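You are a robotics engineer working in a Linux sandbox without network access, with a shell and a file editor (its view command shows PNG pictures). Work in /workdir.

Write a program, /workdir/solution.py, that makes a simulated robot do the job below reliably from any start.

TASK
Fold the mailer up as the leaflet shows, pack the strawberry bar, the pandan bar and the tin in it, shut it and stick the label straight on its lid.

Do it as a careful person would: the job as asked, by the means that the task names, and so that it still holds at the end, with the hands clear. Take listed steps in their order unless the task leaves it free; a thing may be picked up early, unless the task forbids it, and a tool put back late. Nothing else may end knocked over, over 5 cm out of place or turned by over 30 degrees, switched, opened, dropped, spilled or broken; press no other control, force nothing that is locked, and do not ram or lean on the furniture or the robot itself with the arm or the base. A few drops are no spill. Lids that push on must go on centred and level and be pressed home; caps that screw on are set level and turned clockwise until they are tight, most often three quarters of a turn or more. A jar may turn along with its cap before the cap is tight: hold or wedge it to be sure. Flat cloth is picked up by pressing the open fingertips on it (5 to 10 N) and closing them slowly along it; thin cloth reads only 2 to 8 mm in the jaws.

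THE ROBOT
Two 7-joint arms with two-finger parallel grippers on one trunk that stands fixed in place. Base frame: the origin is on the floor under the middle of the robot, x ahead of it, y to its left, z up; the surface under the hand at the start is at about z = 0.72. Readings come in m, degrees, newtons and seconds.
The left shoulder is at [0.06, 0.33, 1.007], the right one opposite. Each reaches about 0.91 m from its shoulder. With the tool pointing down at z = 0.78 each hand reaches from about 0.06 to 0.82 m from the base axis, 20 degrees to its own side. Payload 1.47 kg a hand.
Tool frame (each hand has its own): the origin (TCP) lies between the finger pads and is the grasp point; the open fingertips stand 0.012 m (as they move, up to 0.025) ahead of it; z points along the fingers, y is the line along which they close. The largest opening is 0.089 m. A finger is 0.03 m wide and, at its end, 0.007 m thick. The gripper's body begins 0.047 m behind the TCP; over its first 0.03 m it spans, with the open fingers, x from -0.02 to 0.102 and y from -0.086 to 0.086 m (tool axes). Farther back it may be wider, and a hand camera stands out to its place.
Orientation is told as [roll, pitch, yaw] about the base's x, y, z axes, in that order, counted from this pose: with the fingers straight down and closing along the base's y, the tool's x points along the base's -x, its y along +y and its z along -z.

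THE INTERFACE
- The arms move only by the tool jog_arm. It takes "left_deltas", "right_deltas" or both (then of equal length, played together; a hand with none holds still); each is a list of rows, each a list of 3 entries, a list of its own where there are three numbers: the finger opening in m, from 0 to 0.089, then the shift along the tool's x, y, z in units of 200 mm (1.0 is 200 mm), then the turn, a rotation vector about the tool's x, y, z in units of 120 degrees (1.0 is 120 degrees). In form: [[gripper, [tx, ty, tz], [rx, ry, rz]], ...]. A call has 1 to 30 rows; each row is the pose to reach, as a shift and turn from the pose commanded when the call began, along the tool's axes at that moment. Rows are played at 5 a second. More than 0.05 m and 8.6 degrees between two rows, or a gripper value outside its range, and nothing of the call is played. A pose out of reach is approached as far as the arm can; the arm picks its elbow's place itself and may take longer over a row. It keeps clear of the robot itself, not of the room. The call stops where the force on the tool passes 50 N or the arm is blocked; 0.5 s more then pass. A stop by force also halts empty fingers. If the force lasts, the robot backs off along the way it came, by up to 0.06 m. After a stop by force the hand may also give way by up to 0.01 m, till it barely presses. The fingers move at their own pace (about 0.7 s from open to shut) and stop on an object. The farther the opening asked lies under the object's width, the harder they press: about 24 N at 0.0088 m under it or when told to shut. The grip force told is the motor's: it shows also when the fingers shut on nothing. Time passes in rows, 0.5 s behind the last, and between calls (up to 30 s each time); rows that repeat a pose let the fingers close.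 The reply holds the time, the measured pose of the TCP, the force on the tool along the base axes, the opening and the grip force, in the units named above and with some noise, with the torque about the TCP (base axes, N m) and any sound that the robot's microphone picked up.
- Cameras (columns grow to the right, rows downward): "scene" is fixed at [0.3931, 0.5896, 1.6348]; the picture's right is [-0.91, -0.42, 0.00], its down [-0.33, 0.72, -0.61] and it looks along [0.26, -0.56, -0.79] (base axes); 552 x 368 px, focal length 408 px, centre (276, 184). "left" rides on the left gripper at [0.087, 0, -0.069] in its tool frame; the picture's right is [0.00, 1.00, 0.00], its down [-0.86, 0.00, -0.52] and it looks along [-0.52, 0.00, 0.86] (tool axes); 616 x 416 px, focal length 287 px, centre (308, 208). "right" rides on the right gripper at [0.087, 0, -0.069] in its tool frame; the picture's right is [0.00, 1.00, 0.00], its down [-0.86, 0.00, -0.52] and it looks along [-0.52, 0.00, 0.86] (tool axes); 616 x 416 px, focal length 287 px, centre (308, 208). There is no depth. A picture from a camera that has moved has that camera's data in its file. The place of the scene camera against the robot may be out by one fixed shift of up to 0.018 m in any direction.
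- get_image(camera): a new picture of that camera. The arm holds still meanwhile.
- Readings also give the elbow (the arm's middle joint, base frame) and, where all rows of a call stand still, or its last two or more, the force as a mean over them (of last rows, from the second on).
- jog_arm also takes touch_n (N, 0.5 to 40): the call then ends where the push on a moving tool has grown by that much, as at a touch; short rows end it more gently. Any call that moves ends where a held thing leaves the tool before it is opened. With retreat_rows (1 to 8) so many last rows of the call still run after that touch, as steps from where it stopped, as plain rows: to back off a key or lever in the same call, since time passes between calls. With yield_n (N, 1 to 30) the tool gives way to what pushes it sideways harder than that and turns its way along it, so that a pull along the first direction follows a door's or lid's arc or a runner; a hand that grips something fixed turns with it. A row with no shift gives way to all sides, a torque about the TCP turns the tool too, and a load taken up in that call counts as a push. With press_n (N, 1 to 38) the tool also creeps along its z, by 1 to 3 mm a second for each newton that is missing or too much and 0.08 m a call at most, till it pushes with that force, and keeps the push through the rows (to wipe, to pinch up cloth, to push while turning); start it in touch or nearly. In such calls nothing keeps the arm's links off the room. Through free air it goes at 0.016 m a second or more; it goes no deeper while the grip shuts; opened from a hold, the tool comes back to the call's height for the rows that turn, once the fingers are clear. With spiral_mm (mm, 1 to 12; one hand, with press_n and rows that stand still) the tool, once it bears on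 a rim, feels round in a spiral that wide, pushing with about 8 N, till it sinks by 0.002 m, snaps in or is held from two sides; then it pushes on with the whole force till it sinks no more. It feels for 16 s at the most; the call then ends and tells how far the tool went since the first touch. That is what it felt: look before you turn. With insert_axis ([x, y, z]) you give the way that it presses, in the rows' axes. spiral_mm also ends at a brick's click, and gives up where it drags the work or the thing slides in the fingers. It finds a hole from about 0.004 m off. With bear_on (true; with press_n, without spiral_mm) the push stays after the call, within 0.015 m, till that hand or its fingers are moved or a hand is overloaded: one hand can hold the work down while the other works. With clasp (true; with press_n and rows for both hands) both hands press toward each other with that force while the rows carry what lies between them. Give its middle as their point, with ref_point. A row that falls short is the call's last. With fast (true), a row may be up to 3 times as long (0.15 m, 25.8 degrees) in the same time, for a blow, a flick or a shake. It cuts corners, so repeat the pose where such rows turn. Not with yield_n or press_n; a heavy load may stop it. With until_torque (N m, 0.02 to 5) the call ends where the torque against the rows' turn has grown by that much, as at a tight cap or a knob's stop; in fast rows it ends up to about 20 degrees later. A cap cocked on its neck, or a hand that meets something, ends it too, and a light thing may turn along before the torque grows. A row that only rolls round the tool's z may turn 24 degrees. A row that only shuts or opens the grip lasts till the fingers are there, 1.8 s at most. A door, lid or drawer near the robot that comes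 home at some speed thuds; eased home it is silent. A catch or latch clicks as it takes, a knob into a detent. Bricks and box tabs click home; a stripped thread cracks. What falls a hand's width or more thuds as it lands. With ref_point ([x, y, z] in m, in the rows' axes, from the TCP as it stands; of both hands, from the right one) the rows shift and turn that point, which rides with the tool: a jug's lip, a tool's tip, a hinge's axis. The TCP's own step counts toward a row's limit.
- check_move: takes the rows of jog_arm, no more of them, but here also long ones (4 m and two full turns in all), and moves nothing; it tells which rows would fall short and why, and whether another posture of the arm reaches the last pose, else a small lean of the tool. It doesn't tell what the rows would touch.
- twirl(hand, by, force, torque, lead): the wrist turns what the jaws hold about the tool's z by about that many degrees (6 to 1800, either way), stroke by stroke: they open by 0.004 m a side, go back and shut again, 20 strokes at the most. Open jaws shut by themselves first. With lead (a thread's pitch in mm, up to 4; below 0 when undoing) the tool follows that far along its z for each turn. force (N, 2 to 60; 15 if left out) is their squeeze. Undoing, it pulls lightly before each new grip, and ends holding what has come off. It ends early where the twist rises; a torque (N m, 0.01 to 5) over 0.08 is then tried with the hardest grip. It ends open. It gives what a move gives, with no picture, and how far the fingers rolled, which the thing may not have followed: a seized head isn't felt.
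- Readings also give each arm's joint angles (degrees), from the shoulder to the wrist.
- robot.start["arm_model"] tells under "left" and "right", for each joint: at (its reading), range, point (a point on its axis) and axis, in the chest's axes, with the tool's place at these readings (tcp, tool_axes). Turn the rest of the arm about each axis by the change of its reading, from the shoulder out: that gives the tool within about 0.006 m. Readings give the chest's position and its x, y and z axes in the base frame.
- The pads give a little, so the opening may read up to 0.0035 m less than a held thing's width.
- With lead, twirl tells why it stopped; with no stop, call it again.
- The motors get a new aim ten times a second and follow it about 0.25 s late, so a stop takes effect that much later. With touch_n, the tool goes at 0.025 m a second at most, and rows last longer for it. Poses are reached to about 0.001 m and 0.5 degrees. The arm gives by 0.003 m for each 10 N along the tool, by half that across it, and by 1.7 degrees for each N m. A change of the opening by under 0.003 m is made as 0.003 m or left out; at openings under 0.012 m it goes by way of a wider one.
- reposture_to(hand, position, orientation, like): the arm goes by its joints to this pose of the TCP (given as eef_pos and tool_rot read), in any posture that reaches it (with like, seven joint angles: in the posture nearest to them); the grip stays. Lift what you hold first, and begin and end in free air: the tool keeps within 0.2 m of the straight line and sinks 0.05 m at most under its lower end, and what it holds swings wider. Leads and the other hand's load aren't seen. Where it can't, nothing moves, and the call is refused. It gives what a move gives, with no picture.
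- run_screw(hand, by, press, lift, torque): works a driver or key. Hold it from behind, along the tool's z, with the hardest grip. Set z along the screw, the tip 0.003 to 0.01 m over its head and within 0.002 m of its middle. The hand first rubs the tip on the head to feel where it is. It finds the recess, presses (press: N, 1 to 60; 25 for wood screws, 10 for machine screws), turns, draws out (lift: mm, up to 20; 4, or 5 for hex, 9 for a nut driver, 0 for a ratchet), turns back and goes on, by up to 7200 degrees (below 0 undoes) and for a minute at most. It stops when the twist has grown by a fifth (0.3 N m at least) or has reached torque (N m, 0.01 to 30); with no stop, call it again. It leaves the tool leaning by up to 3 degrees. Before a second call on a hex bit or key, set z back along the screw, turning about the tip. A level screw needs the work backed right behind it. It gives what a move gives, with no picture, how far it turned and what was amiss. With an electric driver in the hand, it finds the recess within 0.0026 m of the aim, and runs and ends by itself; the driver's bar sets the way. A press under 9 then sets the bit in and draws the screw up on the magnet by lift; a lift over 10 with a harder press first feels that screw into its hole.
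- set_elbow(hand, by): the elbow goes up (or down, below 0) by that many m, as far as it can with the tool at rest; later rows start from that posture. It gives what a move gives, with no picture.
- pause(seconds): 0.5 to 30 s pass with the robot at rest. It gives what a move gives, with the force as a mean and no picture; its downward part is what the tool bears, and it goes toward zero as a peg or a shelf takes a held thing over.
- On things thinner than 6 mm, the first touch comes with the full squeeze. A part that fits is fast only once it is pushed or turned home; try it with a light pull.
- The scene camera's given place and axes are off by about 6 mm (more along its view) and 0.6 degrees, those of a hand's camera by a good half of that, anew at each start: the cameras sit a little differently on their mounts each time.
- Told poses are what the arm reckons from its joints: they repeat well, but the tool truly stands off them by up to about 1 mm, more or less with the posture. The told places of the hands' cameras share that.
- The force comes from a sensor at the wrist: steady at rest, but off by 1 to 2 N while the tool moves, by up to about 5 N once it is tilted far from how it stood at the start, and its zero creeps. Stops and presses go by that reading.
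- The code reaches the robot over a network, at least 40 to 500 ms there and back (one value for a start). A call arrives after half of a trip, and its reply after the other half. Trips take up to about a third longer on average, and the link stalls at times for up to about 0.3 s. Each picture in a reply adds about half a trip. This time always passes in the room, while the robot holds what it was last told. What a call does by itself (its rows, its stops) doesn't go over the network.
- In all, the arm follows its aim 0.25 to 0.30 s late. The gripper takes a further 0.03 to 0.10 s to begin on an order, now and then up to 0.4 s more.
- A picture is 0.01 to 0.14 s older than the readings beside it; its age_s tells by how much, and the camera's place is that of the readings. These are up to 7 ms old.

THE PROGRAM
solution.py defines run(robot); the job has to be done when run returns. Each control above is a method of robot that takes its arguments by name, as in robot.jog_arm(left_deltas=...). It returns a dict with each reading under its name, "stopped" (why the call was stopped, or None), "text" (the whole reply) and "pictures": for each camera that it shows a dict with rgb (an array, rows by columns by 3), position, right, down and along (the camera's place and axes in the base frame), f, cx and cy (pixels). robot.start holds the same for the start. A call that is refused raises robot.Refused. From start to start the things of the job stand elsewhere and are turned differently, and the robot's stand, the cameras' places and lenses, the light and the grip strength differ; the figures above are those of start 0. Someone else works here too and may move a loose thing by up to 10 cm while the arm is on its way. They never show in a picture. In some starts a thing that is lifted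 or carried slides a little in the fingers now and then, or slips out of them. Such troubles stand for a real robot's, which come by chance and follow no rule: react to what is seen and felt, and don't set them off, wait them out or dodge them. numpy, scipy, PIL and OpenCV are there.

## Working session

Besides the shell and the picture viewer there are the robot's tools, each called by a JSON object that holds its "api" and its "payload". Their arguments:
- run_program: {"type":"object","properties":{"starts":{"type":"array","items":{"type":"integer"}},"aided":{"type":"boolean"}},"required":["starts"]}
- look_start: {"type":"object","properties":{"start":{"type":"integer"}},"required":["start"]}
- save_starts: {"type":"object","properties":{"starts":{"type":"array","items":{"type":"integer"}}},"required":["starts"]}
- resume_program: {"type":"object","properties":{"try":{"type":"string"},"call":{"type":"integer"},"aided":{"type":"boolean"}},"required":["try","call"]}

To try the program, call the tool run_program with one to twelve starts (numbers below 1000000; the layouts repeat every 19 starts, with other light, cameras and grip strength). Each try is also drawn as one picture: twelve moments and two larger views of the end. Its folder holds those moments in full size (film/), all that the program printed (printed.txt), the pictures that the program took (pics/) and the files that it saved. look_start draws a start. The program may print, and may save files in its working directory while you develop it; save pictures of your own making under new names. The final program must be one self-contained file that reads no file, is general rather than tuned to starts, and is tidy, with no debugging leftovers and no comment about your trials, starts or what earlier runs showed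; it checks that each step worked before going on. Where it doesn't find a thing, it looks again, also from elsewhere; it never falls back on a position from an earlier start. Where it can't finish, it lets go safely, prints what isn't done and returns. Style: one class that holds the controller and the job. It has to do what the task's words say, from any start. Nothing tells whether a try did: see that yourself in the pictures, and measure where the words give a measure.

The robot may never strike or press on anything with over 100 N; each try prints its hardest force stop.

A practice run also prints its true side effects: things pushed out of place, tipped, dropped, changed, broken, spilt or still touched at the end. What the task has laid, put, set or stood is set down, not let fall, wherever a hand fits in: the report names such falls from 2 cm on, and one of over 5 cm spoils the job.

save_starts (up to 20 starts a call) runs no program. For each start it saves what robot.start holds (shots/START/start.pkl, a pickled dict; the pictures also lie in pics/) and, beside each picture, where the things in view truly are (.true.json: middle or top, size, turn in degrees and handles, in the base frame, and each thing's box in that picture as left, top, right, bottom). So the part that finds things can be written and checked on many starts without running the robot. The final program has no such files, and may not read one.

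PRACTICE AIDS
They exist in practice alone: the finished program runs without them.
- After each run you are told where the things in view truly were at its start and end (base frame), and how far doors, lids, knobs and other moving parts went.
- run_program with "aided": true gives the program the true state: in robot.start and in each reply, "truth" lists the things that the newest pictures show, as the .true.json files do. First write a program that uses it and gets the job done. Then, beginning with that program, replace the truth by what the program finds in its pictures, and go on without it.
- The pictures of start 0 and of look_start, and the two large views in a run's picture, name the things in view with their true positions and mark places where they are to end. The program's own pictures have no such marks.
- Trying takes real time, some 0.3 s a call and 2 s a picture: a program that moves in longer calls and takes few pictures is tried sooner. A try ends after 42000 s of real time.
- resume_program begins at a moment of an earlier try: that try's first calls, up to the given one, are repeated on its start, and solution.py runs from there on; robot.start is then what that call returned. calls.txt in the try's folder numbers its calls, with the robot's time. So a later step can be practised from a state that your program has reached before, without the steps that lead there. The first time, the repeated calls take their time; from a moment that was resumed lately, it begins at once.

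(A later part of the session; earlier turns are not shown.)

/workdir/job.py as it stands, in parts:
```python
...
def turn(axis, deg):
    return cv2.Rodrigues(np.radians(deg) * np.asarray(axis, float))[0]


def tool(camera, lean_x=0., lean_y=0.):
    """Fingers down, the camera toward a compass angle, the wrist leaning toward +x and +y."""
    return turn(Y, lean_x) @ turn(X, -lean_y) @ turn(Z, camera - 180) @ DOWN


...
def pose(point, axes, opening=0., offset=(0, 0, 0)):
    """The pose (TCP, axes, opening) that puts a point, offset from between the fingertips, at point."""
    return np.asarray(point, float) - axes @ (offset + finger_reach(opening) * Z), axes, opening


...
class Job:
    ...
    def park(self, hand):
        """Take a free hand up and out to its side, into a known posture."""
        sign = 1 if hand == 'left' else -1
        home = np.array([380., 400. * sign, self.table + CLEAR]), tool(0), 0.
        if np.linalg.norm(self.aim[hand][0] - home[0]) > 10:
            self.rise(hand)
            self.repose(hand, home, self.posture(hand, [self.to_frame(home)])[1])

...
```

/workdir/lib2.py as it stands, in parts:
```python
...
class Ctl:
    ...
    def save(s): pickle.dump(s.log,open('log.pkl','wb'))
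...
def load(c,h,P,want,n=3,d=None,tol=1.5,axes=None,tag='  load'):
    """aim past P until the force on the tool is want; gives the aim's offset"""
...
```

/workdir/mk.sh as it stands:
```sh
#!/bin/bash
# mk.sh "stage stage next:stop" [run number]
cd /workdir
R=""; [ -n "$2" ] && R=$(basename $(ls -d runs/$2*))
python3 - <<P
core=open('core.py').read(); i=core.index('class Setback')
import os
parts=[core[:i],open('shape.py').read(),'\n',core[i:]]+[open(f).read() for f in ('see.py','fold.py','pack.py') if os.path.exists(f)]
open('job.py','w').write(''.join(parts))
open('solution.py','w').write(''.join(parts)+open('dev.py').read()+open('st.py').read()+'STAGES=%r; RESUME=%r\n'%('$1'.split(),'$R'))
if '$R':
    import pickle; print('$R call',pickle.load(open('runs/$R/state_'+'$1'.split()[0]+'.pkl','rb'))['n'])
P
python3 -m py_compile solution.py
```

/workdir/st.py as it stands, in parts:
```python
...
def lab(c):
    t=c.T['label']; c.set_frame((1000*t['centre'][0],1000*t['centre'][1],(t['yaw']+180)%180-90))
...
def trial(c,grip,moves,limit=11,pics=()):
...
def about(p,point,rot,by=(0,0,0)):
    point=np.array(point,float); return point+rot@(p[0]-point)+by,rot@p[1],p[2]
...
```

```bash
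cd /workdir && python3 - <<'E'
import pickle,glob,numpy as np
for r in ('050','051','052'):
    L=pickle.load(open(glob.glob(f'runs/{r}*/log.pkl')[0],'rb'))
    print(r)
    for o in L:
        if o['n']>=382:
            T={t['name']:t for t in o.get('truth') or []}
            l=T.get('label'); f=T.get('label feeder')
            print(o['n'],o['name'][:3],l and (l['centre'],l['yaw'],l['tilt'],l['foot_top_z']),f and (f['centre'],f['yaw'],f['tilt']),o.get('left_grip_width'),o.get('left_contact_force'),o.get('left_wrist_torque'),[x for x in o['text'].split('\n') if 'heard' in x])
E
python3 - <<'E'
from PIL import Image
import glob
fs=[glob.glob('/workdir/runs/052*/pics/445_scene.png')[0],glob.glob('/workdir/runs/052*/pics/458_scene.png')[0]]
W=Image.new('RGB',(1680,720))
for i,f in enumerate(fs): W.paste(Image.open(f).crop((150,230,290,350)).resize((840,720),Image.LANCZOS),(840*i,0))
W.save('/workdir/v/a.png')
E
```

```text
050
382 get ([0.549, 0.342, 0.795], -88.0, 0, [0.794, 0.796]) ([0.586, 0.343, 0.757], -88.0, 0) None None None []
383 jog ([0.549, 0.342, 0.795], -88.0, 0, [0.794, 0.796]) ([0.586, 0.343, 0.757], -88.0, 0) 0.02 [1.4, 2.6, -0.2] [-0.08, 0.0, -0.39] []
384 jog ([0.549, 0.342, 0.797], -88.0, 0, [0.794, 0.8]) ([0.586, 0.343, 0.757], -88.0, 0) 0.0015 [2.0, 2.8, 2.3] [-0.59, -0.1, -0.32] []
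385 get ([0.549, 0.342, 0.797], -88.0, 0, [0.794, 0.8]) ([0.586, 0.343, 0.757], -88.0, 0) None None None []
386 jog ([0.547, 0.342, 0.797], -88.0, 0, [0.794, 0.801]) ([0.583, 0.344, 0.757], -88.0, 0) 0.002 [10.0, 2.4, -7.9] [-0.47, 0.25, -0.12] []
387 jog ([0.533, 0.343, 0.802], -87.0, 2, [0.797, 0.807]) ([0.569, 0.346, 0.761], -87.0, 2) 0.0011 [3.9, 2.5, -12.7] [-0.41, 0.41, -0.19] []
388 get ([0.534, 0.343, 0.802], -87.0, 3, [0.797, 0.808]) ([0.569, 0.346, 0.761], -87.0, 3) None None None []
389 jog ([0.52, 0.343, 0.811], -84.0, 9, [0.802, 0.819]) ([0.551, 0.348, 0.768], -84.0, 9) 0.0011 [3.0, 3.2, -12.3] [-0.44, 0.4, -0.32] []
390 jog ([0.499, 0.343, 0.82], -83.0, 14, [0.805, 0.835]) ([0.525, 0.35, 0.775], -83.0, 14) 0.0015 [4.7, 2.4, -16.2] [-0.28, 0.68, -0.25] []
391 get ([0.499, 0.343, 0.82], -83.0, 14, [0.805, 0.835]) ([0.525, 0.35, 0.775], -83.0, 14) None None None []
392 jog ([0.468, 0.343, 0.83], -82.0, 23, [0.809, 0.852]) ([0.488, 0.35, 0.782], -82.0, 23) 0.0044 [3.9, 2.8, -17.5] [-0.17, 0.82, -0.26] []
393 get ([0.468, 0.343, 0.83], -82.0, 23, [0.809, 0.852]) ([0.488, 0.35, 0.782], -82.0, 23) None None None []
394 get ([0.468, 0.343, 0.83], -82.0, 23, [0.809, 0.852]) ([0.488, 0.35, 0.782], -82.0, 23) None None None []
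051
382 jog ([0.549, 0.342, 0.795], -88.0, 0, [0.794, 0.796]) ([0.586, 0.343, 0.757], -88.0, 0) 0.02 [1.5, 2.6, -0.1] [-0.07, 0.01, -0.4] []
383 jog ([0.549, 0.342, 0.797], -88.0, 0, [0.794, 0.8]) ([0.586, 0.343, 0.757], -88.0, 0) 0.0015 [1.8, 2.9, 2.3] [-0.55, -0.13, -0.46] []
384 jog ([0.55, 0.341, 0.803], -89.0, 1, [0.795, 0.811]) ([0.586, 0.343, 0.757], -88.0, 0) 0.0011 [1.6, 3.3, 2.8] [-0.59, -0.1, -0.3] []
385 jog ([0.549, 0.341, 0.807], -91.0, 8, [0.795, 0.82]) ([0.586, 0.343, 0.757], -88.0, 0) 0.0009 [1.1, 1.9, 4.1] [-0.41, -0.05, -0.24] []
386 jog ([0.547, 0.34, 0.81], -93.0, 0, [0.795, 0.824]) ([0.586, 0.343, 0.757], -88.0, 0) 0.0004 [2.4, 2.6, 3.0] [-0.27, -0.07, -0.07] []
387 get ([0.547, 0.34, 0.81], -93.0, 0, [0.795, 0.824]) ([0.586, 0.343, 0.757], -88.0, 0) None None None []
388 jog ([0.547, 0.34, 0.81], -93.0, 0, [0.795, 0.824]) ([0.586, 0.343, 0.757], -88.0, 0) 0.0004 [4.8, 2.8, 0.7] [-0.25, -0.12, -0.07] []
389 get ([0.547, 0.34, 0.81], -93.0, 0, [0.795, 0.824]) ([0.586, 0.343, 0.757], -88.0, 0) None None None []
390 jog ([0.547, 0.339, 0.81], -93.0, 0, [0.795, 0.824]) ([0.586, 0.343, 0.757], -88.0, 0) 0.0004 [-1.2, 2.3, 0.8] [-0.26, 0.12, -0.06] []
391 get ([0.547, 0.339, 0.81], -93.0, 0, [0.795, 0.824]) ([0.586, 0.343, 0.757], -88.0, 0) None None None []
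052
382 jog ([0.549, 0.342, 0.795], -88.0, 0, [0.794, 0.796]) ([0.586, 0.343, 0.757], -88.0, 0) 0.02 [1.4, 2.5, -0.1] [-0.08, 0.01, -0.38] []
383 jog ([0.549, 0.342, 0.797], -88.0, 0, [0.794, 0.8]) ([0.586, 0.343, 0.757], -88.0, 0) 0.002 [1.7, 2.7, 2.6] [-0.57, -0.12, -0.35] []
384 jog ([0.546, 0.341, 0.811], -92.0, 0, [0.795, 0.826]) ([0.586, 0.343, 0.757], -88.0, 0) 0.0004 [-1.0, 3.0, 0.8] [-0.18, 0.11, 0.01] []
385 jog ([0.546, 0.341, 0.811], -92.0, 0, [0.795, 0.826]) ([0.586, 0.343, 0.757], -88.0, 0) 0.0004 [-0.7, 3.8, -2.9] [-0.13, 0.12, 0.02] []
386 jog ([0.546, 0.341, 0.811], -92.0, 0, [0.795, 0.826]) ([0.586, 0.343, 0.757], -88.0, 0) 0.0004 [-2.3, 1.9, -4.3] [-0.17, 0.18, 0.04] []
387 jog ([0.546, 0.341, 0.811], -92.0, 0, [0.795, 0.826]) ([0.586, 0.343, 0.757], -88.0, 0) 0.0004 [-2.8, 2.0, -4.2] [-0.19, 0.22, 0.05] []
388 jog ([0.546, 0.341, 0.811], -92.0, 0, [0.795, 0.826]) ([0.586, 0.343, 0.757], -88.0, 0) 0.0004 [-4.6, 2.6, -4.8] [-0.16, 0.32, 0.05] []
389 jog ([0.546, 0.341, 0.811], -92.0, 0, [0.795, 0.827]) ([0.586, 0.343, 0.758], -88.0, 0) 0.0009 [-4.3, 1.8, -7.3] [-0.15, 0.31, 0.04] []
390 get ([0.546, 0.341, 0.811], -92.0, 0, [0.795, 0.827]) ([0.586, 0.343, 0.758], -88.0, 0) None None None []
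391 jog ([0.546, 0.341, 0.795], -92.0, 0, [0.795, 0.796]) ([0.586, 0.343, 0.757], -88.0, 0) 0.0 [0.5, 1.6, 0.3] [-0.18, 0.07, -0.03] []
392 get ([0.546, 0.341, 0.795], -92.0, 0, [0.795, 0.796]) ([0.586, 0.343, 0.757], -88.0, 0) None None None []
```

View /workdir/v/a.png

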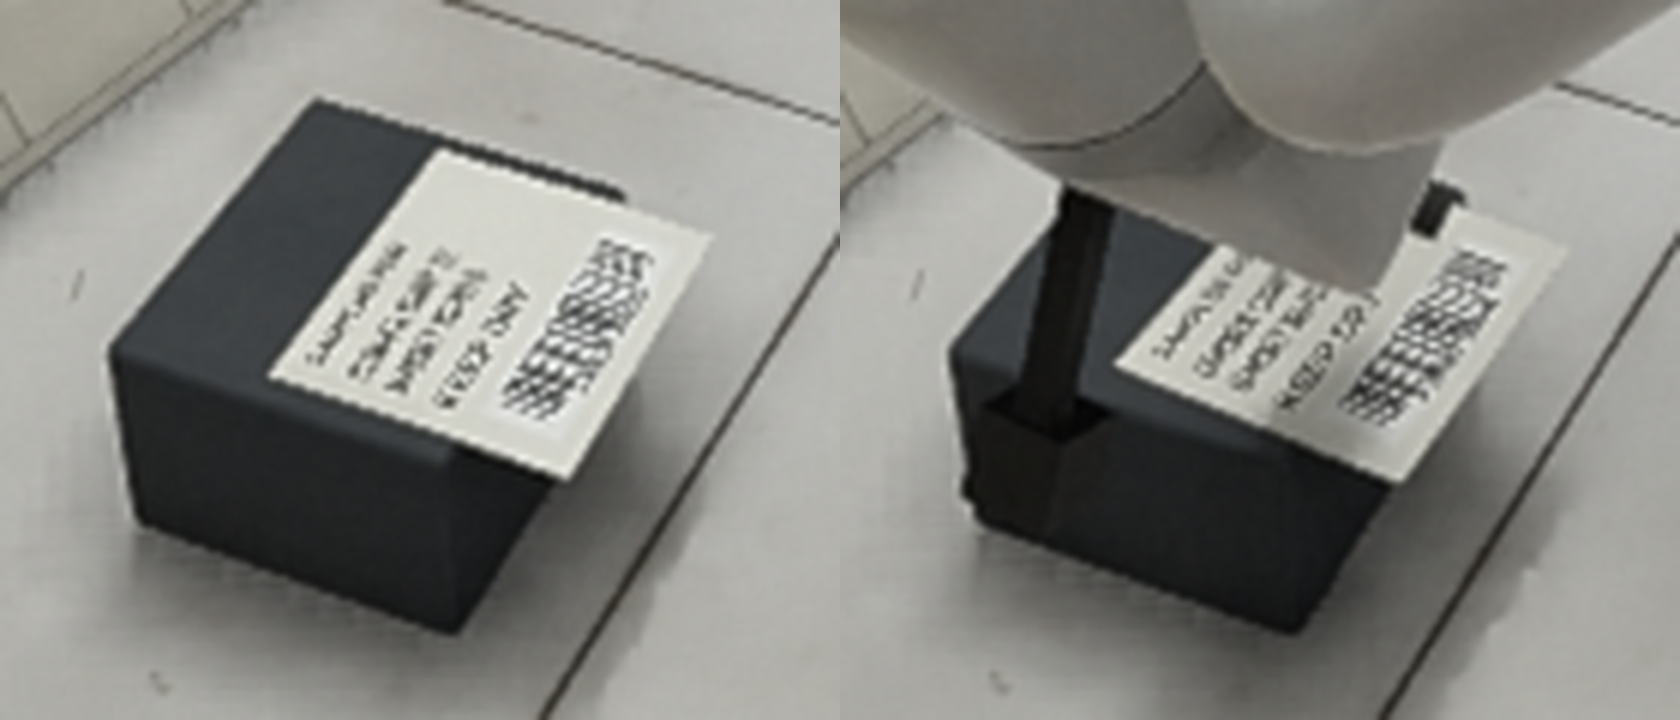

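```bash
cd /workdir && cat >> st.py <<'E'
def st_xd(c):
    lab(c); c.park('right'); H=[-15.3,0,75.]
    k=round(c.origin[0])
    if k==562:
        grip=pose([-34,-2,75.6],turn(Z,-22)@tool(90,-86)); B=[-24,0,75]
        grip=pose([-34,-2,75.6],turn(Z,-22)@tool(90,-89))
        moves=[(('down',a),about(grip,B,turn(Y,-a))) for a in (0,1,2,3,5,7)]+[(('pull',z),about(grip,B,turn(Y,-7),(-z,0,0))) for z in (1,3,8,20,50)]
    else:
        grip=pose([-36,6,75],turn(Z,-35)@tool(90,-82))
        moves=[((a,d,z),about(grip,H,turn(Y,a),(-d,0,z))) for a,d,z in ((0,0,0),(10,0,0),(20,0,0),(25,0,0),(30,0,0),(35,0,0),(35,2,0),(35,5,0),(35,10,0),(35,20,0),(35,30,0),(35,45,5),(35,60,15))]
    trial(c,grip,moves,13)
E
./mk.sh "xd"
```

```text
(no output)
```

{"api": "run_program", "payload": {"starts": [5,2], "aided": true}}

```text
start 5: the program ran to its end; ended at 35 s after 23 calls; force stops 0; side effects: address is still touched; picture: runs/060_start5/film.png
truly, at the start (base frame, m): mailer middle [0.388, 0.1, 0.721], turned -88.0 degrees; strawberry bar middle [0.686, -0.116, 0.735], turned 180.0 degrees; mailer inside top [0.392, 0.1, 0.723], turned -88.0 degrees; pandan bar middle [0.688, -0.19, 0.735], turned -177.0 degrees; tin middle [0.579, -0.154, 0.738], turned -178.0 degrees; label middle [0.562, 0.351, 0.795], turned -107.0 degrees; mailer left back ear middle [0.478, 0.218, 0.721], turned to 0.0 degrees (shut 90.0, open 0.0); label feeder middle [0.597, 0.34, 0.757], turned -107.0 degrees; mailer left outer wall middle [0.385, 0.231, 0.721], turned to -0.0 degrees (shut 90.0, open 0.0); mailer left wall top middle [0.383, 0.272, 0.721], turned to 0.0 degrees (shut 90.0, open 0.0); mailer left lid wing middle [0.571, 0.216, 0.721], turned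 to 0.0 degrees (shut 90.0, open 0.0); mailer left inner wall middle [0.382, 0.312, 0.721], turned to 0.0 degrees (shut 90.0, open 0.0); mailer back wall middle [0.483, 0.103, 0.721], turned to -0.0 degrees (shut 90.0, open 0.0); mailer lid middle [0.575, 0.106, 0.721], turned to -0.0 degrees (shut 90.0, open 0.0); mailer left front ear middle [0.293, 0.213, 0.721], turned to -0.0 degrees (shut 90.0, open 0.0); mailer right inner wall middle [0.395, -0.112, 0.721], turned to 0.0 degrees (shut 90.0, open 0.0)
truly, at the end (base frame, m): mailer middle [0.388, 0.1, 0.721], turned -88.0 degrees; strawberry bar middle [0.686, -0.116, 0.735], turned 180.0 degrees; mailer inside top [0.392, 0.1, 0.723], turned -88.0 degrees; pandan bar middle [0.688, -0.19, 0.735], turned -177.0 degrees; tin middle [0.579, -0.154, 0.738], turned -178.0 degrees; label middle [0.52, 0.365, 0.795], turned -103.0 degrees; label feeder middle [0.556, 0.357, 0.757], turned -103.0 degrees; mailer left inner wall middle [0.382, 0.312, 0.721], turned to 0.0 degrees (shut 90.0, open 0.0); mailer left wall top middle [0.383, 0.272, 0.721], turned to 0.0 degrees (shut 90.0, open 0.0); mailer left back ear middle [0.478, 0.218, 0.721], turned to 0.0 degrees (shut 90.0, open 0.0); mailer left outer wall middle [0.385, 0.231, 0.721], turned to -0.0 degrees (shut 90.0, open 0.0); mailer left lid wing middle [0.571, 0.216, 0.721], turned to 0.0 degrees (shut 90.0, open 0.0); mailer left front ear middle [0.293, 0.213, 0.721], turned to -0.0 degrees (shut 90.0, open 0.0); barcode reader middle [0.34, 0.64, 0.742], turned -30.0 degrees; mailer back wall middle [0.483, 0.103, 0.721], turned to -0.0 degrees (shut 90.0, open 0.0); mailer lid middle [0.575, 0.106, 0.721], turned to -0.0 degrees (shut 90.0, open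 0.0)
truly, parts that move: mailer left back ear turns from 90 (shut) to 0 (open) degrees: 0 at the start, 0 to 0 on the way, 0 at the end; mailer left outer wall turns from 90 (shut) to 0 (open) degrees: -0 at the start, -0 to -0 on the way, -0 at the end; mailer left wall top turns from 90 (shut) to 0 (open) degrees: 0 at the start, 0 to 0 on the way, 0 at the end; mailer left lid wing turns from 90 (shut) to 0 (open) degrees: 0 at the start, 0 to 0 on the way, 0 at the end; mailer left inner wall turns from 90 (shut) to 0 (open) degrees: 0 at the start, 0 to 0 on the way, 0 at the end; mailer back wall turns from 90 (shut) to 0 (open) degrees: -0 at the start, -0 to -0 on the way, -0 at the end; mailer lid turns from 90 (shut) to 0 (open) degrees: -0 at the start, -0 to -0 on the way, -0 at the end; mailer left front ear turns from 90 (shut) to 0 (open) degrees: -0 at the start, -0 to -0 on the way, -0 at the end
== xd @0 t=0
('down', 0) F [ 0.1 -0.1  0.8] M [-0.11  0.02 -0.02] g 0.4 L [ 0.  0. 75.] -107.0 0 [0.794, 0.796] ([0.597, 0.34, 0.757], -107.0, 0)
('down', 1) F [-0.7 -0.3  2. ] M [-0.14 -0.02  0.04] g 0.4 L [ 0.  0. 75.] -107.0 0 [0.794, 0.796] ([0.597, 0.34, 0.757], -107.0, 0)
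('down', 2) F [0.1 0.2 0.3] M [-0.14  0.01 -0.03] g 0.4 L [ 0.  0. 75.] -107.0 0 [0.794, 0.796] ([0.597, 0.34, 0.757], -107.0, 0)
('down', 3) F [0.2 0.1 0.4] M [-0.04  0.05  0.03] g 0.4 L [ 0.  0. 75.] -107.0 0 [0.794, 0.796] ([0.597, 0.34, 0.757], -107.0, 0)
('down', 5) F [-0.3  0.1  1. ] M [-0.2   0.25  0.06] g 0.8 L [ 0.  0. 75.] -107.0 0 [0.794, 0.796] ([0.597, 0.34, 0.757], -107.0, 0)
('down', 7) F [-1.   0.2  3.6] M [-0.32  0.43 -0.05] g 0.8 L [ 0.  0. 75.] -107.0 0 [0.793, 0.796] ([0.597, 0.34, 0.757], -107.0, 0)
('pull', 1) F [ 1.  -0.1  3.1] M [-0.34  0.38  0.01] g 0.8 L [ 0.  0. 75.] -107.0 0 [0.793, 0.796] ([0.597, 0.34, 0.757], -107.0, 0)
('pull', 3) F [6.2 0.7 1.4] M [-0.36  0.37 -0.05] g 0.8 L [ 0.  0. 75.] -107.0 0 [0.793, 0.796] ([0.597, 0.34, 0.757], -107.0, 0)
('pull', 8) F [12.8  1.3 -0.2] M [-0.33  0.23 -0.07] g 0.8 L [-2.  0. 75.] -107.0 1 [0.793, 0.797] ([0.596, 0.341, 0.758], -107.0, 1)
('pull', 20) F [12.3 -0.1  0.3] M [-0.3   0.34  0.13] g 0.8 L [-14.   1.  75.] -104.0 0 [0.793, 0.796] ([0.586, 0.347, 0.758], -104.0, 0)
('pull', 50) F [11.2  0.7  0.1] M [-0.27  0.33 -0.11] g 0.8 L [-44.   1.  75.] -103.0 0 [0.793, 0.796] ([0.556, 0.357, 0.757], -103.0, 0)

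start 2: the program ran to its end; ended at 40 s after 26 calls; force stops 0; side effects: address is still touched; picture: runs/060_start2/film.png
truly, at the start (base frame, m): mailer middle [0.453, 0.088, 0.721], turned -94.0 degrees; strawberry bar middle [0.649, -0.159, 0.735], turned -86.0 degrees; mailer inside top [0.457, 0.088, 0.723], turned -94.0 degrees; pandan bar middle [0.722, -0.151, 0.735], turned -83.0 degrees; tin middle [0.696, -0.263, 0.738], turned -84.0 degrees; label middle [0.652, 0.405, 0.795], turned -113.0 degrees; mailer left wall top middle [0.464, 0.26, 0.721], turned to 0.0 degrees (shut 90.0, open 0.0); mailer left inner wall middle [0.467, 0.3, 0.721], turned to 0.0 degrees (shut 90.0, open 0.0); mailer left outer wall middle [0.461, 0.219, 0.721], turned to -0.0 degrees (shut 90.0, open 0.0); mailer left back ear middle [0.553, 0.197, 0.721], turned to 0.0 degrees (shut 90.0, open 0.0); mailer left front ear middle [0.368, 0.209, 0.721], turned to -0.0 degrees (shut 90.0, open 0.0); mailer right inner wall middle [0.439, -0.123, 0.721], turned to 0.0 degrees (shut 90.0, open 0.0); mailer left lid wing middle [0.645, 0.186, 0.721], turned to 0.0 degrees (shut 90.0, open 0.0); mailer right wall top middle [0.442, -0.083, 0.721], turned to 0.0 degrees (shut 90.0, open 0.0); label feeder middle [0.686, 0.39, 0.757], turned -113.0 degrees; mailer back wall middle [0.547, 0.082, 0.721], turned to -0.0 degrees (shut 90.0, open 0.0)
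truly, at the end (base frame, m): mailer middle [0.453, 0.088, 0.721], turned -94.0 degrees; strawberry bar middle [0.649, -0.159, 0.735], turned -86.0 degrees; mailer inside top [0.457, 0.088, 0.723], turned -94.0 degrees; pandan bar middle [0.722, -0.151, 0.735], turned -83.0 degrees; tin middle [0.696, -0.263, 0.738], turned -84.0 degrees; label middle [0.595, 0.426, 0.813], turned -117.0 degrees; label feeder middle [0.686, 0.39, 0.757], turned -113.0 degrees; mailer left inner wall middle [0.467, 0.3, 0.721], turned to 0.0 degrees (shut 90.0, open 0.0); mailer left wall top middle [0.464, 0.26, 0.721], turned to 0.0 degrees (shut 90.0, open 0.0); mailer left outer wall middle [0.461, 0.219, 0.721], turned to -0.0 degrees (shut 90.0, open 0.0); mailer left back ear middle [0.553, 0.197, 0.721], turned to 0.0 degrees (shut 90.0, open 0.0); mailer left lid wing middle [0.645, 0.186, 0.721], turned to 0.0 degrees (shut 90.0, open 0.0); mailer left front ear middle [0.368, 0.209, 0.721], turned to -0.0 degrees (shut 90.0, open 0.0); mailer leaflet middle [0.946, 0.36, 0.853], turned -93.0 degrees; mailer back wall middle [0.547, 0.082, 0.721], turned to -0.0 degrees (shut 90.0, open 0.0); mailer lid middle [0.639, 0.076, 0.721], turned to -0.0 degrees (shut 90.0, open 0.0)
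truly, parts that move: mailer left wall top turns from 90 (shut) to 0 (open) degrees: 0 at the start, 0 to 0 on the way, 0 at the end; mailer left inner wall turns from 90 (shut) to 0 (open) degrees: 0 at the start, 0 to 0 on the way, 0 at the end; mailer left outer wall turns from 90 (shut) to 0 (open) degrees: -0 at the start, -0 to -0 on the way, -0 at the end; mailer left back ear turns from 90 (shut) to 0 (open) degrees: 0 at the start, 0 to 0 on the way, 0 at the end; mailer left front ear turns from 90 (shut) to 0 (open) degrees: -0 at the start, -0 to -0 on the way, -0 at the end; mailer right inner wall turns from 90 (shut) to 0 (open) degrees: 0 at the start, 0 to 0 on the way, 0 at the end; mailer left lid wing turns from 90 (shut) to 0 (open) degrees: 0 at the start, 0 to 0 on the way, 0 at the end; mailer right wall top turns from 90 (shut) to 0 (open) degrees: 0 at the start, 0 to 0 on the way, 0 at the end
== xd @0 t=0
(0, 0, 0) F [-0.7 -0.4  2.4] M [-0.42 -0.05  0.05] g 1.2 L [ 0.  0. 77.] -113.0 0 [0.795, 0.8] ([0.686, 0.39, 0.757], -113.0, 0)
(10, 0, 0) F [-0.6 -0.9  4.1] M [-0.27  0.01  0.01] g 1.2 L [ 1. -1. 81.] -114.0 2 [0.795, 0.806] ([0.686, 0.39, 0.757], -113.0, 0)
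(20, 0, 0) F [1.8 0.2 4.1] M [-0.05  0.    0.07] g 0.8 L [ 1. -2. 84.] -115.0 13 [0.795, 0.812] ([0.686, 0.39, 0.757], -113.0, 0)
(25, 0, 0) F [ 0.5 -0.7  4.3] M [-0.12 -0.09  0.07] g 0.8 L [ 1. -2. 85.] -115.0 12 [0.795, 0.814] ([0.686, 0.39, 0.757], -113.0, 0)
(30, 0, 0) F [ 0.8 -0.5  5.6] M [-0.07  0.02  0.  ] g 0.8 L [ 2. -2. 86.] -116.0 5 [0.795, 0.816] ([0.686, 0.39, 0.757], -113.0, 0)
(35, 0, 0) F [1.5 0.1 3.8] M [-0.07 -0.01  0.03] g 0.8 L [ 1. -3. 86.] -117.0 7 [0.795, 0.818] ([0.686, 0.39, 0.757], -113.0, 0)
(35, 2, 0) F [1.3 0.5 3.4] M [-0.09 -0.03  0.04] g 0.8 L [-1. -4. 86.] -117.0 11 [0.795, 0.817] ([0.686, 0.39, 0.757], -113.0, 0)
(35, 5, 0) F [1.3 0.  3.4] M [-0.02  0.02  0.06] g 0.8 L [-4. -4. 86.] -117.0 8 [0.795, 0.817] ([0.686, 0.39, 0.757], -113.0, 0)
(35, 10, 0) F [-0.5  0.1  0.5] M [0.03 0.02 0.01] g 0.4 L [-12.  -2.  79.] -117.0 29 [0.774, 0.824] ([0.686, 0.39, 0.757], -113.0, 0)
(35, 20, 0) F [-0.3 -0.   0.3] M [0.03 0.01 0.05] g 0.4 L [-20.  -3.  80.] -117.0 11 [0.784, 0.816] ([0.686, 0.39, 0.757], -113.0, 0)
(35, 30, 0) F [-0.4 -0.2  0.3] M [ 0.06 -0.    0.07] g 0.4 L [-30.  -3.  81.] -117.0 8 [0.786, 0.816] ([0.686, 0.39, 0.757], -113.0, 0)
(35, 45, 5) F [-0.4  0.1  0.2] M [ 0.02 -0.    0.03] g 0.4 L [-46.  -2.  87.] -117.0 4 [0.794, 0.82] ([0.686, 0.39, 0.757], -113.0, 0)
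(35, 60, 15) F [-0.2  0.6  0.4] M [-0.02  0.05 -0.08] g 0.4 L [-61.  -3.  93.] -117.0 13 [0.795, 0.83] ([0.686, 0.39, 0.757], -113.0, 0)
```

```bash
cd /workdir && cat >> st.py <<'E'
def st_xe(c):
    lab(c); c.park('right'); H=[-15.3,0,75.]
    k=round(c.origin[0])
    if k==562:
        grip=pose([-33,36,75.6],turn(Z,-22)@tool(90,-89))
        moves=[((a,z),about(grip,[0,16.7,75.5],turn(X,a),(0,0,z))) for a,z in ((0,0),(10,0),(25,0),(25,2),(25,4),(25,8),(25,20),(25,50))]
    elif k==652:
        grip=pose([-34,-4,75],turn(Z,-22)@tool(90,-82))
        moves=[((a,d,z),about(grip,H,turn(Y,a),(-d,0,z))) for a,d,z in ((0,0,0),(5,0,0),(10,0,0),(20,0,0),(20,2,1),(20,5,3),(20,10,6),(20,30,20))]
    else:
        grip=pose([-33,36,75.6],turn(Z,-22)@tool(90,-89))
        moves=[((a,z),about(grip,H,turn(Y,a),(0,0,z))) for a,z in ((0,0),(20,0),(20,-1),(20,-2),(20,-3),(20,0),(20,2),(20,4),(20,8),(20,20),(20,50))]
    trial(c,grip,moves,9)
E
./mk.sh "xe"
```

```text
(no output)
```

{"api": "run_program", "payload": {"starts": [5,2,9], "aided": true}}

```text
start 5: the program ran to its end; ended at 30 s after 17 calls; force stops 0; side effects: address is still touched; picture: runs/061_start5/film.png
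truly, at the start (base frame, m): mailer middle [0.388, 0.1, 0.721], turned -88.0 degrees; strawberry bar middle [0.686, -0.116, 0.735], turned 180.0 degrees; mailer inside top [0.392, 0.1, 0.723], turned -88.0 degrees; pandan bar middle [0.688, -0.19, 0.735], turned -177.0 degrees; tin middle [0.579, -0.154, 0.738], turned -178.0 degrees; label middle [0.562, 0.351, 0.795], turned -107.0 degrees; mailer left back ear middle [0.478, 0.218, 0.721], turned to 0.0 degrees (shut 90.0, open 0.0); label feeder middle [0.597, 0.34, 0.757], turned -107.0 degrees; mailer left outer wall middle [0.385, 0.231, 0.721], turned to -0.0 degrees (shut 90.0, open 0.0); mailer left wall top middle [0.383, 0.272, 0.721], turned to 0.0 degrees (shut 90.0, open 0.0); mailer left lid wing middle [0.571, 0.216, 0.721], turned to 0.0 degrees (shut 90.0, open 0.0); mailer left inner wall middle [0.382, 0.312, 0.721], turned to 0.0 degrees (shut 90.0, open 0.0); mailer back wall middle [0.483, 0.103, 0.721], turned to -0.0 degrees (shut 90.0, open 0.0); mailer lid middle [0.575, 0.106, 0.721], turned to -0.0 degrees (shut 90.0, open 0.0); mailer left front ear middle [0.293, 0.213, 0.721], turned to -0.0 degrees (shut 90.0, open 0.0); mailer right inner wall middle [0.395, -0.112, 0.721], turned to 0.0 degrees (shut 90.0, open 0.0)
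truly, at the end (base frame, m): mailer middle [0.388, 0.1, 0.721], turned -88.0 degrees; strawberry bar middle [0.686, -0.116, 0.735], turned 180.0 degrees; mailer inside top [0.392, 0.1, 0.723], turned -88.0 degrees; pandan bar middle [0.688, -0.19, 0.735], turned -177.0 degrees; tin middle [0.579, -0.154, 0.738], turned -178.0 degrees; label middle [0.562, 0.358, 0.828], turned -110.0 degrees; label feeder middle [0.597, 0.34, 0.757], turned -107.0 degrees; mailer left inner wall middle [0.382, 0.312, 0.721], turned to 0.0 degrees (shut 90.0, open 0.0); mailer left wall top middle [0.383, 0.272, 0.721], turned to 0.0 degrees (shut 90.0, open 0.0); mailer left back ear middle [0.478, 0.218, 0.721], turned to 0.0 degrees (shut 90.0, open 0.0); mailer left lid wing middle [0.571, 0.216, 0.721], turned to 0.0 degrees (shut 90.0, open 0.0); mailer left outer wall middle [0.385, 0.231, 0.721], turned to -0.0 degrees (shut 90.0, open 0.0); yellow t-shirt middle [0.671, 0.653, 0.752], its own corners (two of the hem, then the upper outer ends) [[0.675, 0.574, 0.721], [0.668, 0.646, 0.721], [0.769, 0.702, 0.721], [0.594, 0.598, 0.721]], the middle of its top edge [0.694, 0.737, 0.725], 21% lying open; barcode reader middle [0.34, 0.64, 0.742], turned -30.0 degrees; barcode reader clear key middle [0.316, 0.638, 0.763], slid to -0.0 (shut 0.0, open 0.002); mailer leaflet middle [0.853, 0.371, 0.853], turned -92.0 degrees
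truly, parts that move: mailer left back ear turns from 90 (shut) to 0 (open) degrees: 0 at the start, 0 to 0 on the way, 0 at the end; mailer left outer wall turns from 90 (shut) to 0 (open) degrees: -0 at the start, -0 to -0 on the way, -0 at the end; mailer left wall top turns from 90 (shut) to 0 (open) degrees: 0 at the start, 0 to 0 on the way, 0 at the end; mailer left lid wing turns from 90 (shut) to 0 (open) degrees: 0 at the start, 0 to 0 on the way, 0 at the end; mailer left inner wall turns from 90 (shut) to 0 (open) degrees: 0 at the start, 0 to 0 on the way, 0 at the end; mailer back wall turns from 90 (shut) to 0 (open) degrees: -0 at the start, -0 to -0 on the way, -0 at the end; mailer lid turns from 90 (shut) to 0 (open) degrees: -0 at the start, -0 to -0 on the way, -0 at the end; mailer left front ear turns from 90 (shut) to 0 (open) degrees: -0 at the start, -0 to -0 on the way, -0 at the end
== xe @0 t=0
(0, 0) F [-0.4 -0.2  1.6] M [0.07 0.05 0.06] g 0.4 L [ 0.  0. 75.] -107.0 0 [0.794, 0.796] ([0.597, 0.34, 0.757], -107.0, 0)
(10, 0) F [-0.4 -0.5  1.8] M [ 0.03  0.02 -0.04] g 0.4 L [ 0.  0. 78.] -107.0 0 [0.794, 0.802] ([0.597, 0.34, 0.757], -107.0, 0)
(25, 0) F [ 0.3 -1.5  1.3] M [ 0.05 -0.01  0.13] g 0.4 L [-0. -2. 83.] -108.0 0 [0.795, 0.81] ([0.597, 0.34, 0.757], -107.0, 0)
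(25, 2) F [-0.4  0.6  0.3] M [ 0.04  0.04 -0.02] g 0.4 L [-1. -1. 84.] -108.0 3 [0.795, 0.812] ([0.597, 0.34, 0.757], -107.0, 0)
(25, 4) F [-0.1  0.2  0. ] M [-0.01 -0.02 -0.04] g 0.4 L [-1. -1. 85.] -108.0 6 [0.795, 0.814] ([0.597, 0.34, 0.757], -107.0, 0)
(25, 8) F [-0.5  0.6  0.2] M [-0.01 -0.01 -0.06] g 0.4 L [-1. -1. 86.] -108.0 11 [0.794, 0.818] ([0.597, 0.34, 0.757], -107.0, 0)
(25, 20) F [-0.   0.4  0.3] M [ 0.01  0.04 -0.07] g 0.4 L [ 0.  0. 92.] -108.0 19 [0.795, 0.83] ([0.597, 0.34, 0.757], -107.0, 0)
(25, 50) F [-0.5  0.2  0. ] M [-0.01 -0.05  0.01] g 0.4 L [ -2.   7. 108.] -110.0 36 [0.795, 0.86] ([0.597, 0.34, 0.757], -107.0, 0)

start 2: the program ran to its end; ended at 26 s after 17 calls; force stops 0; side effects: address is still touched; picture: runs/061_start2/film.png
truly, at the start (base frame, m): mailer middle [0.453, 0.088, 0.721], turned -94.0 degrees; strawberry bar middle [0.649, -0.159, 0.735], turned -86.0 degrees; mailer inside top [0.457, 0.088, 0.723], turned -94.0 degrees; pandan bar middle [0.722, -0.151, 0.735], turned -83.0 degrees; tin middle [0.696, -0.263, 0.738], turned -84.0 degrees; label middle [0.652, 0.405, 0.795], turned -113.0 degrees; mailer left wall top middle [0.464, 0.26, 0.721], turned to 0.0 degrees (shut 90.0, open 0.0); mailer left inner wall middle [0.467, 0.3, 0.721], turned to 0.0 degrees (shut 90.0, open 0.0); mailer left outer wall middle [0.461, 0.219, 0.721], turned to -0.0 degrees (shut 90.0, open 0.0); mailer left back ear middle [0.553, 0.197, 0.721], turned to 0.0 degrees (shut 90.0, open 0.0); mailer left front ear middle [0.368, 0.209, 0.721], turned to -0.0 degrees (shut 90.0, open 0.0); mailer right inner wall middle [0.439, -0.123, 0.721], turned to 0.0 degrees (shut 90.0, open 0.0); mailer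 left lid wing middle [0.645, 0.186, 0.721], turned to 0.0 degrees (shut 90.0, open 0.0); mailer right wall top middle [0.442, -0.083, 0.721], turned to 0.0 degrees (shut 90.0, open 0.0); label feeder middle [0.686, 0.39, 0.757], turned -113.0 degrees; mailer back wall middle [0.547, 0.082, 0.721], turned to -0.0 degrees (shut 90.0, open 0.0)
truly, at the end (base frame, m): mailer middle [0.453, 0.088, 0.721], turned -94.0 degrees; strawberry bar middle [0.649, -0.159, 0.735], turned -86.0 degrees; mailer inside top [0.457, 0.088, 0.723], turned -94.0 degrees; pandan bar middle [0.722, -0.151, 0.735], turned -83.0 degrees; tin middle [0.696, -0.263, 0.738], turned -84.0 degrees; label middle [0.652, 0.405, 0.802], turned -112.0 degrees; label feeder middle [0.685, 0.392, 0.757], turned -112.0 degrees; mailer left inner wall middle [0.467, 0.3, 0.721], turned to 0.0 degrees (shut 90.0, open 0.0); mailer left wall top middle [0.464, 0.26, 0.721], turned to 0.0 degrees (shut 90.0, open 0.0); mailer left back ear middle [0.553, 0.197, 0.721], turned to 0.0 degrees (shut 90.0, open 0.0); mailer left lid wing middle [0.645, 0.186, 0.721], turned to 0.0 degrees (shut 90.0, open 0.0); mailer left outer wall middle [0.461, 0.219, 0.721], turned to -0.0 degrees (shut 90.0, open 0.0); mailer left front ear middle [0.368, 0.209, 0.721], turned to -0.0 degrees (shut 90.0, open 0.0); mailer leaflet middle [0.946, 0.36, 0.853], turned -93.0 degrees; mailer back wall middle [0.547, 0.082, 0.721], turned to -0.0 degrees (shut 90.0, open 0.0); mailer lid middle [0.639, 0.076, 0.721], turned to -0.0 degrees (shut 90.0, open 0.0)
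truly, parts that move: mailer left wall top turns from 90 (shut) to 0 (open) degrees: 0 at the start, 0 to 0 on the way, 0 at the end; mailer left inner wall turns from 90 (shut) to 0 (open) degrees: 0 at the start, 0 to 0 on the way, 0 at the end; mailer left outer wall turns from 90 (shut) to 0 (open) degrees: -0 at the start, -0 to -0 on the way, -0 at the end; mailer left back ear turns from 90 (shut) to 0 (open) degrees: 0 at the start, 0 to 0 on the way, 0 at the end; mailer left front ear turns from 90 (shut) to 0 (open) degrees: -0 at the start, -0 to -0 on the way, -0 at the end; mailer right inner wall turns from 90 (shut) to 0 (open) degrees: 0 at the start, 0 to 0 on the way, 0 at the end; mailer left lid wing turns from 90 (shut) to 0 (open) degrees: 0 at the start, 0 to 0 on the way, 0 at the end; mailer right wall top turns from 90 (shut) to 0 (open) degrees: 0 at the start, 0 to 0 on the way, 0 at the end
== xe @0 t=0
(0, 0, 0) F [-0.3  1.3  2.6] M [-0.81 -0.02 -0.07] g 1.2 L [ 0.  0. 77.] -113.0 0 [0.795, 0.799] ([0.686, 0.39, 0.757], -113.0, 0)
(5, 0, 0) F [-0.2 -1.4  2.4] M [-0.71 -0.02  0.52] g 1.6 L [ 0. -1. 78.] -113.0 0 [0.795, 0.801] ([0.686, 0.39, 0.757], -113.0, 0)
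(10, 0, 0) F [ 1.2 -0.8  3. ] M [-0.63  0.01  0.55] g 1.6 L [ 1. -1. 80.] -113.0 0 [0.795, 0.804] ([0.686, 0.39, 0.757], -113.0, 0)
(20, 0, 0) F [2.4 0.3 2.4] M [-0.71 -0.07  0.25] g 1.6 L [ 1. -1. 82.] -113.0 0 [0.795, 0.809] ([0.686, 0.39, 0.757], -113.0, 0)
(20, 2, 1) F [ 7.6  1.4 -0.5] M [-0.68 -0.05  0.37] g 1.2 L [ 1. -1. 82.] -113.0 0 [0.795, 0.809] ([0.686, 0.39, 0.757], -113.0, 0)
(20, 5, 3) F [10.6  3.1 -3.6] M [-0.72 -0.02  0.28] g 1.6 L [ 0.  0. 82.] -112.0 0 [0.795, 0.81] ([0.685, 0.392, 0.757], -112.0, 0)

start 9: the program ran to its end; ended at 32 s after 20 calls; force stops 0; side effects: address is still touched; picture: runs/061_start9/film.png
truly, at the start (base frame, m): mailer middle [0.451, 0.027, 0.721], turned -72.0 degrees; strawberry bar middle [0.627, -0.183, 0.735], turned -86.0 degrees; mailer inside top [0.455, 0.028, 0.723], turned -72.0 degrees; pandan bar middle [0.701, -0.176, 0.735], turned -83.0 degrees; tin middle [0.673, -0.287, 0.738], turned -84.0 degrees; label middle [0.662, 0.394, 0.795], turned -97.0 degrees; mailer left back ear middle [0.502, 0.166, 0.721], turned to 0.0 degrees (shut 90.0, open 0.0); mailer left wall top middle [0.397, 0.19, 0.721], turned to 0.0 degrees (shut 90.0, open 0.0); mailer left inner wall middle [0.384, 0.228, 0.721], turned to 0.0 degrees (shut 90.0, open 0.0); mailer left outer wall middle [0.41, 0.151, 0.721], turned to -0.0 degrees (shut 90.0, open 0.0); mailer left lid wing middle [0.592, 0.19, 0.721], turned to 0.0 degrees (shut 90.0, open 0.0); mailer back wall middle [0.54, 0.057, 0.721], turned to -0.0 degrees (shut 90.0, open 0.0); mailer right front ear middle [0.4, -0.111, 0.721], turned to -0.0 degrees (shut 90.0, open 0.0); mailer left front ear middle [0.327, 0.107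, 0.721], turned to -0.0 degrees (shut 90.0, open 0.0); mailer lid middle [0.628, 0.086, 0.721], turned to -0.0 degrees (shut 90.0, open 0.0); mailer right inner wall middle [0.518, -0.174, 0.721], turned to 0.0 degrees (shut 90.0, open 0.0)
truly, at the end (base frame, m): mailer middle [0.451, 0.027, 0.721], turned -72.0 degrees; strawberry bar middle [0.627, -0.183, 0.735], turned -86.0 degrees; mailer inside top [0.455, 0.028, 0.723], turned -72.0 degrees; pandan bar middle [0.701, -0.176, 0.735], turned -83.0 degrees; tin middle [0.673, -0.287, 0.738], turned -84.0 degrees; label middle [0.654, 0.396, 0.831], turned -103.0 degrees; label feeder middle [0.698, 0.389, 0.757], turned -97.0 degrees; yellow t-shirt middle [0.771, 0.653, 0.752], its own corners (two of the hem, then the upper outer ends) [[0.775, 0.574, 0.721], [0.768, 0.646, 0.721], [0.869, 0.702, 0.721], [0.694, 0.598, 0.721]], the middle of its top edge [0.794, 0.737, 0.725], 21% lying open; mailer left lid wing middle [0.592, 0.19, 0.721], turned to 0.0 degrees (shut 90.0, open 0.0); mailer left back ear middle [0.502, 0.166, 0.721], turned to 0.0 degrees (shut 90.0, open 0.0); mailer left inner wall middle [0.384, 0.228, 0.721], turned to 0.0 degrees (shut 90.0, open 0.0); mailer leaflet middle [0.945, 0.329, 0.853], turned -91.0 degrees; mailer tuck flap middle [0.712, 0.114, 0.721], turned to -0.0 degrees (shut 90.0, open 0.0); mailer left outer wall middle [0.41, 0.151, 0.721], turned to -0.0 degrees (shut 90.0, open 0.0); mailer lid middle [0.628, 0.086, 0.721], turned to -0.0 degrees (shut 90.0, open 0.0); mailer back wall middle [0.54, 0.057, 0.721], turned to -0.0 degrees (shut 90.0, open 0.0)
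truly, parts that move: mailer left back ear turns from 90 (shut) to 0 (open) degrees: 0 at the start, 0 to 0 on the way, 0 at the end; mailer left wall top turns from 90 (shut) to 0 (open) degrees: 0 at the start, 0 to 0 on the way, 0 at the end; mailer left inner wall turns from 90 (shut) to 0 (open) degrees: 0 at the start, 0 to 0 on the way, 0 at the end; mailer left outer wall turns from 90 (shut) to 0 (open) degrees: -0 at the start, -0 to -0 on the way, -0 at the end; mailer left lid wing turns from 90 (shut) to 0 (open) degrees: 0 at the start, 0 to 0 on the way, 0 at the end; mailer back wall turns from 90 (shut) to 0 (open) degrees: -0 at the start, -0 to -0 on the way, -0 at the end; mailer right front ear turns from 90 (shut) to 0 (open) degrees: -0 at the start, -0 to -0 on the way, -0 at the end; mailer left front ear turns from 90 (shut) to 0 (open) degrees: -0 at the start, -0 to -0 on the way, -0 at the end
== xe @0 t=0
(0, 0) F [ 0.3  0.2 -0.1] M [ 0.01 -0.   -0.09] g 0.4 L [ 0.  0. 75.] -97.0 0 [0.794, 0.797] ([0.698, 0.389, 0.757], -97.0, 0)
(20, 0) F [-0.4 -0.8 -0.3] M [-0.04 -0.04  0.08] g 0.4 L [ 0. -1. 81.] -97.0 0 [0.794, 0.807] ([0.698, 0.389, 0.757], -97.0, 0)
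(20, -1) F [-1.3 -1.3  2.2] M [ 0.04 -0.01  0.14] g 0.4 L [ 0. -1. 80.] -97.0 0 [0.794, 0.806] ([0.698, 0.389, 0.757], -97.0, 0)
(20, -2) F [-3.6 -2.5  3.7] M [ 0.07 -0.04  0.42] g 0.4 L [ 0.  0. 80.] -97.0 0 [0.794, 0.806] ([0.698, 0.389, 0.757], -97.0, 0)
(20, -3) F [-3.4 -2.6  5.2] M [ 0.15 -0.03  0.47] g 0.7 L [ 0.  0. 80.] -97.0 0 [0.794, 0.806] ([0.698, 0.389, 0.757], -97.0, 0)
(20, 0) F [-1.6 -2.2  0.2] M [-0.04 -0.05  0.37] g 0.4 L [ 0. -1. 80.] -97.0 0 [0.794, 0.807] ([0.698, 0.389, 0.757], -97.0, 0)
(20, 2) F [-0.7 -1.5 -4.3] M [-0.1  -0.04  0.21] g 0.4 L [ 0. -1. 81.] -97.0 0 [0.794, 0.808] ([0.698, 0.389, 0.757], -97.0, 0)
(20, 4) F [-3.1 -2.4 -0.3] M [ 0.03 -0.    0.32] g 0.4 L [ 0. -1. 83.] -97.0 9 [0.794, 0.812] ([0.698, 0.389, 0.757], -97.0, 0)
(20, 8) F [-0.2  0.1 -0.1] M [-0.02 -0.02 -0.01] g 0.4 L [-1. -0. 85.] -98.0 9 [0.795, 0.815] ([0.698, 0.389, 0.757], -97.0, 0)
(20, 20) F [ 0.1  0.1 -0.3] M [-0.03 -0.05 -0.03] g 0.4 L [-2. -0. 91.] -98.0 19 [0.795, 0.827] ([0.698, 0.389, 0.757], -97.0, 0)
(20, 50) F [ 0.   0.  -0.1] M [-0.01 -0.01 -0.01] g 0.4 L [ -8.   1. 111.] -103.0 37 [0.798, 0.863] ([0.698, 0.389, 0.757], -97.0, 0)
```

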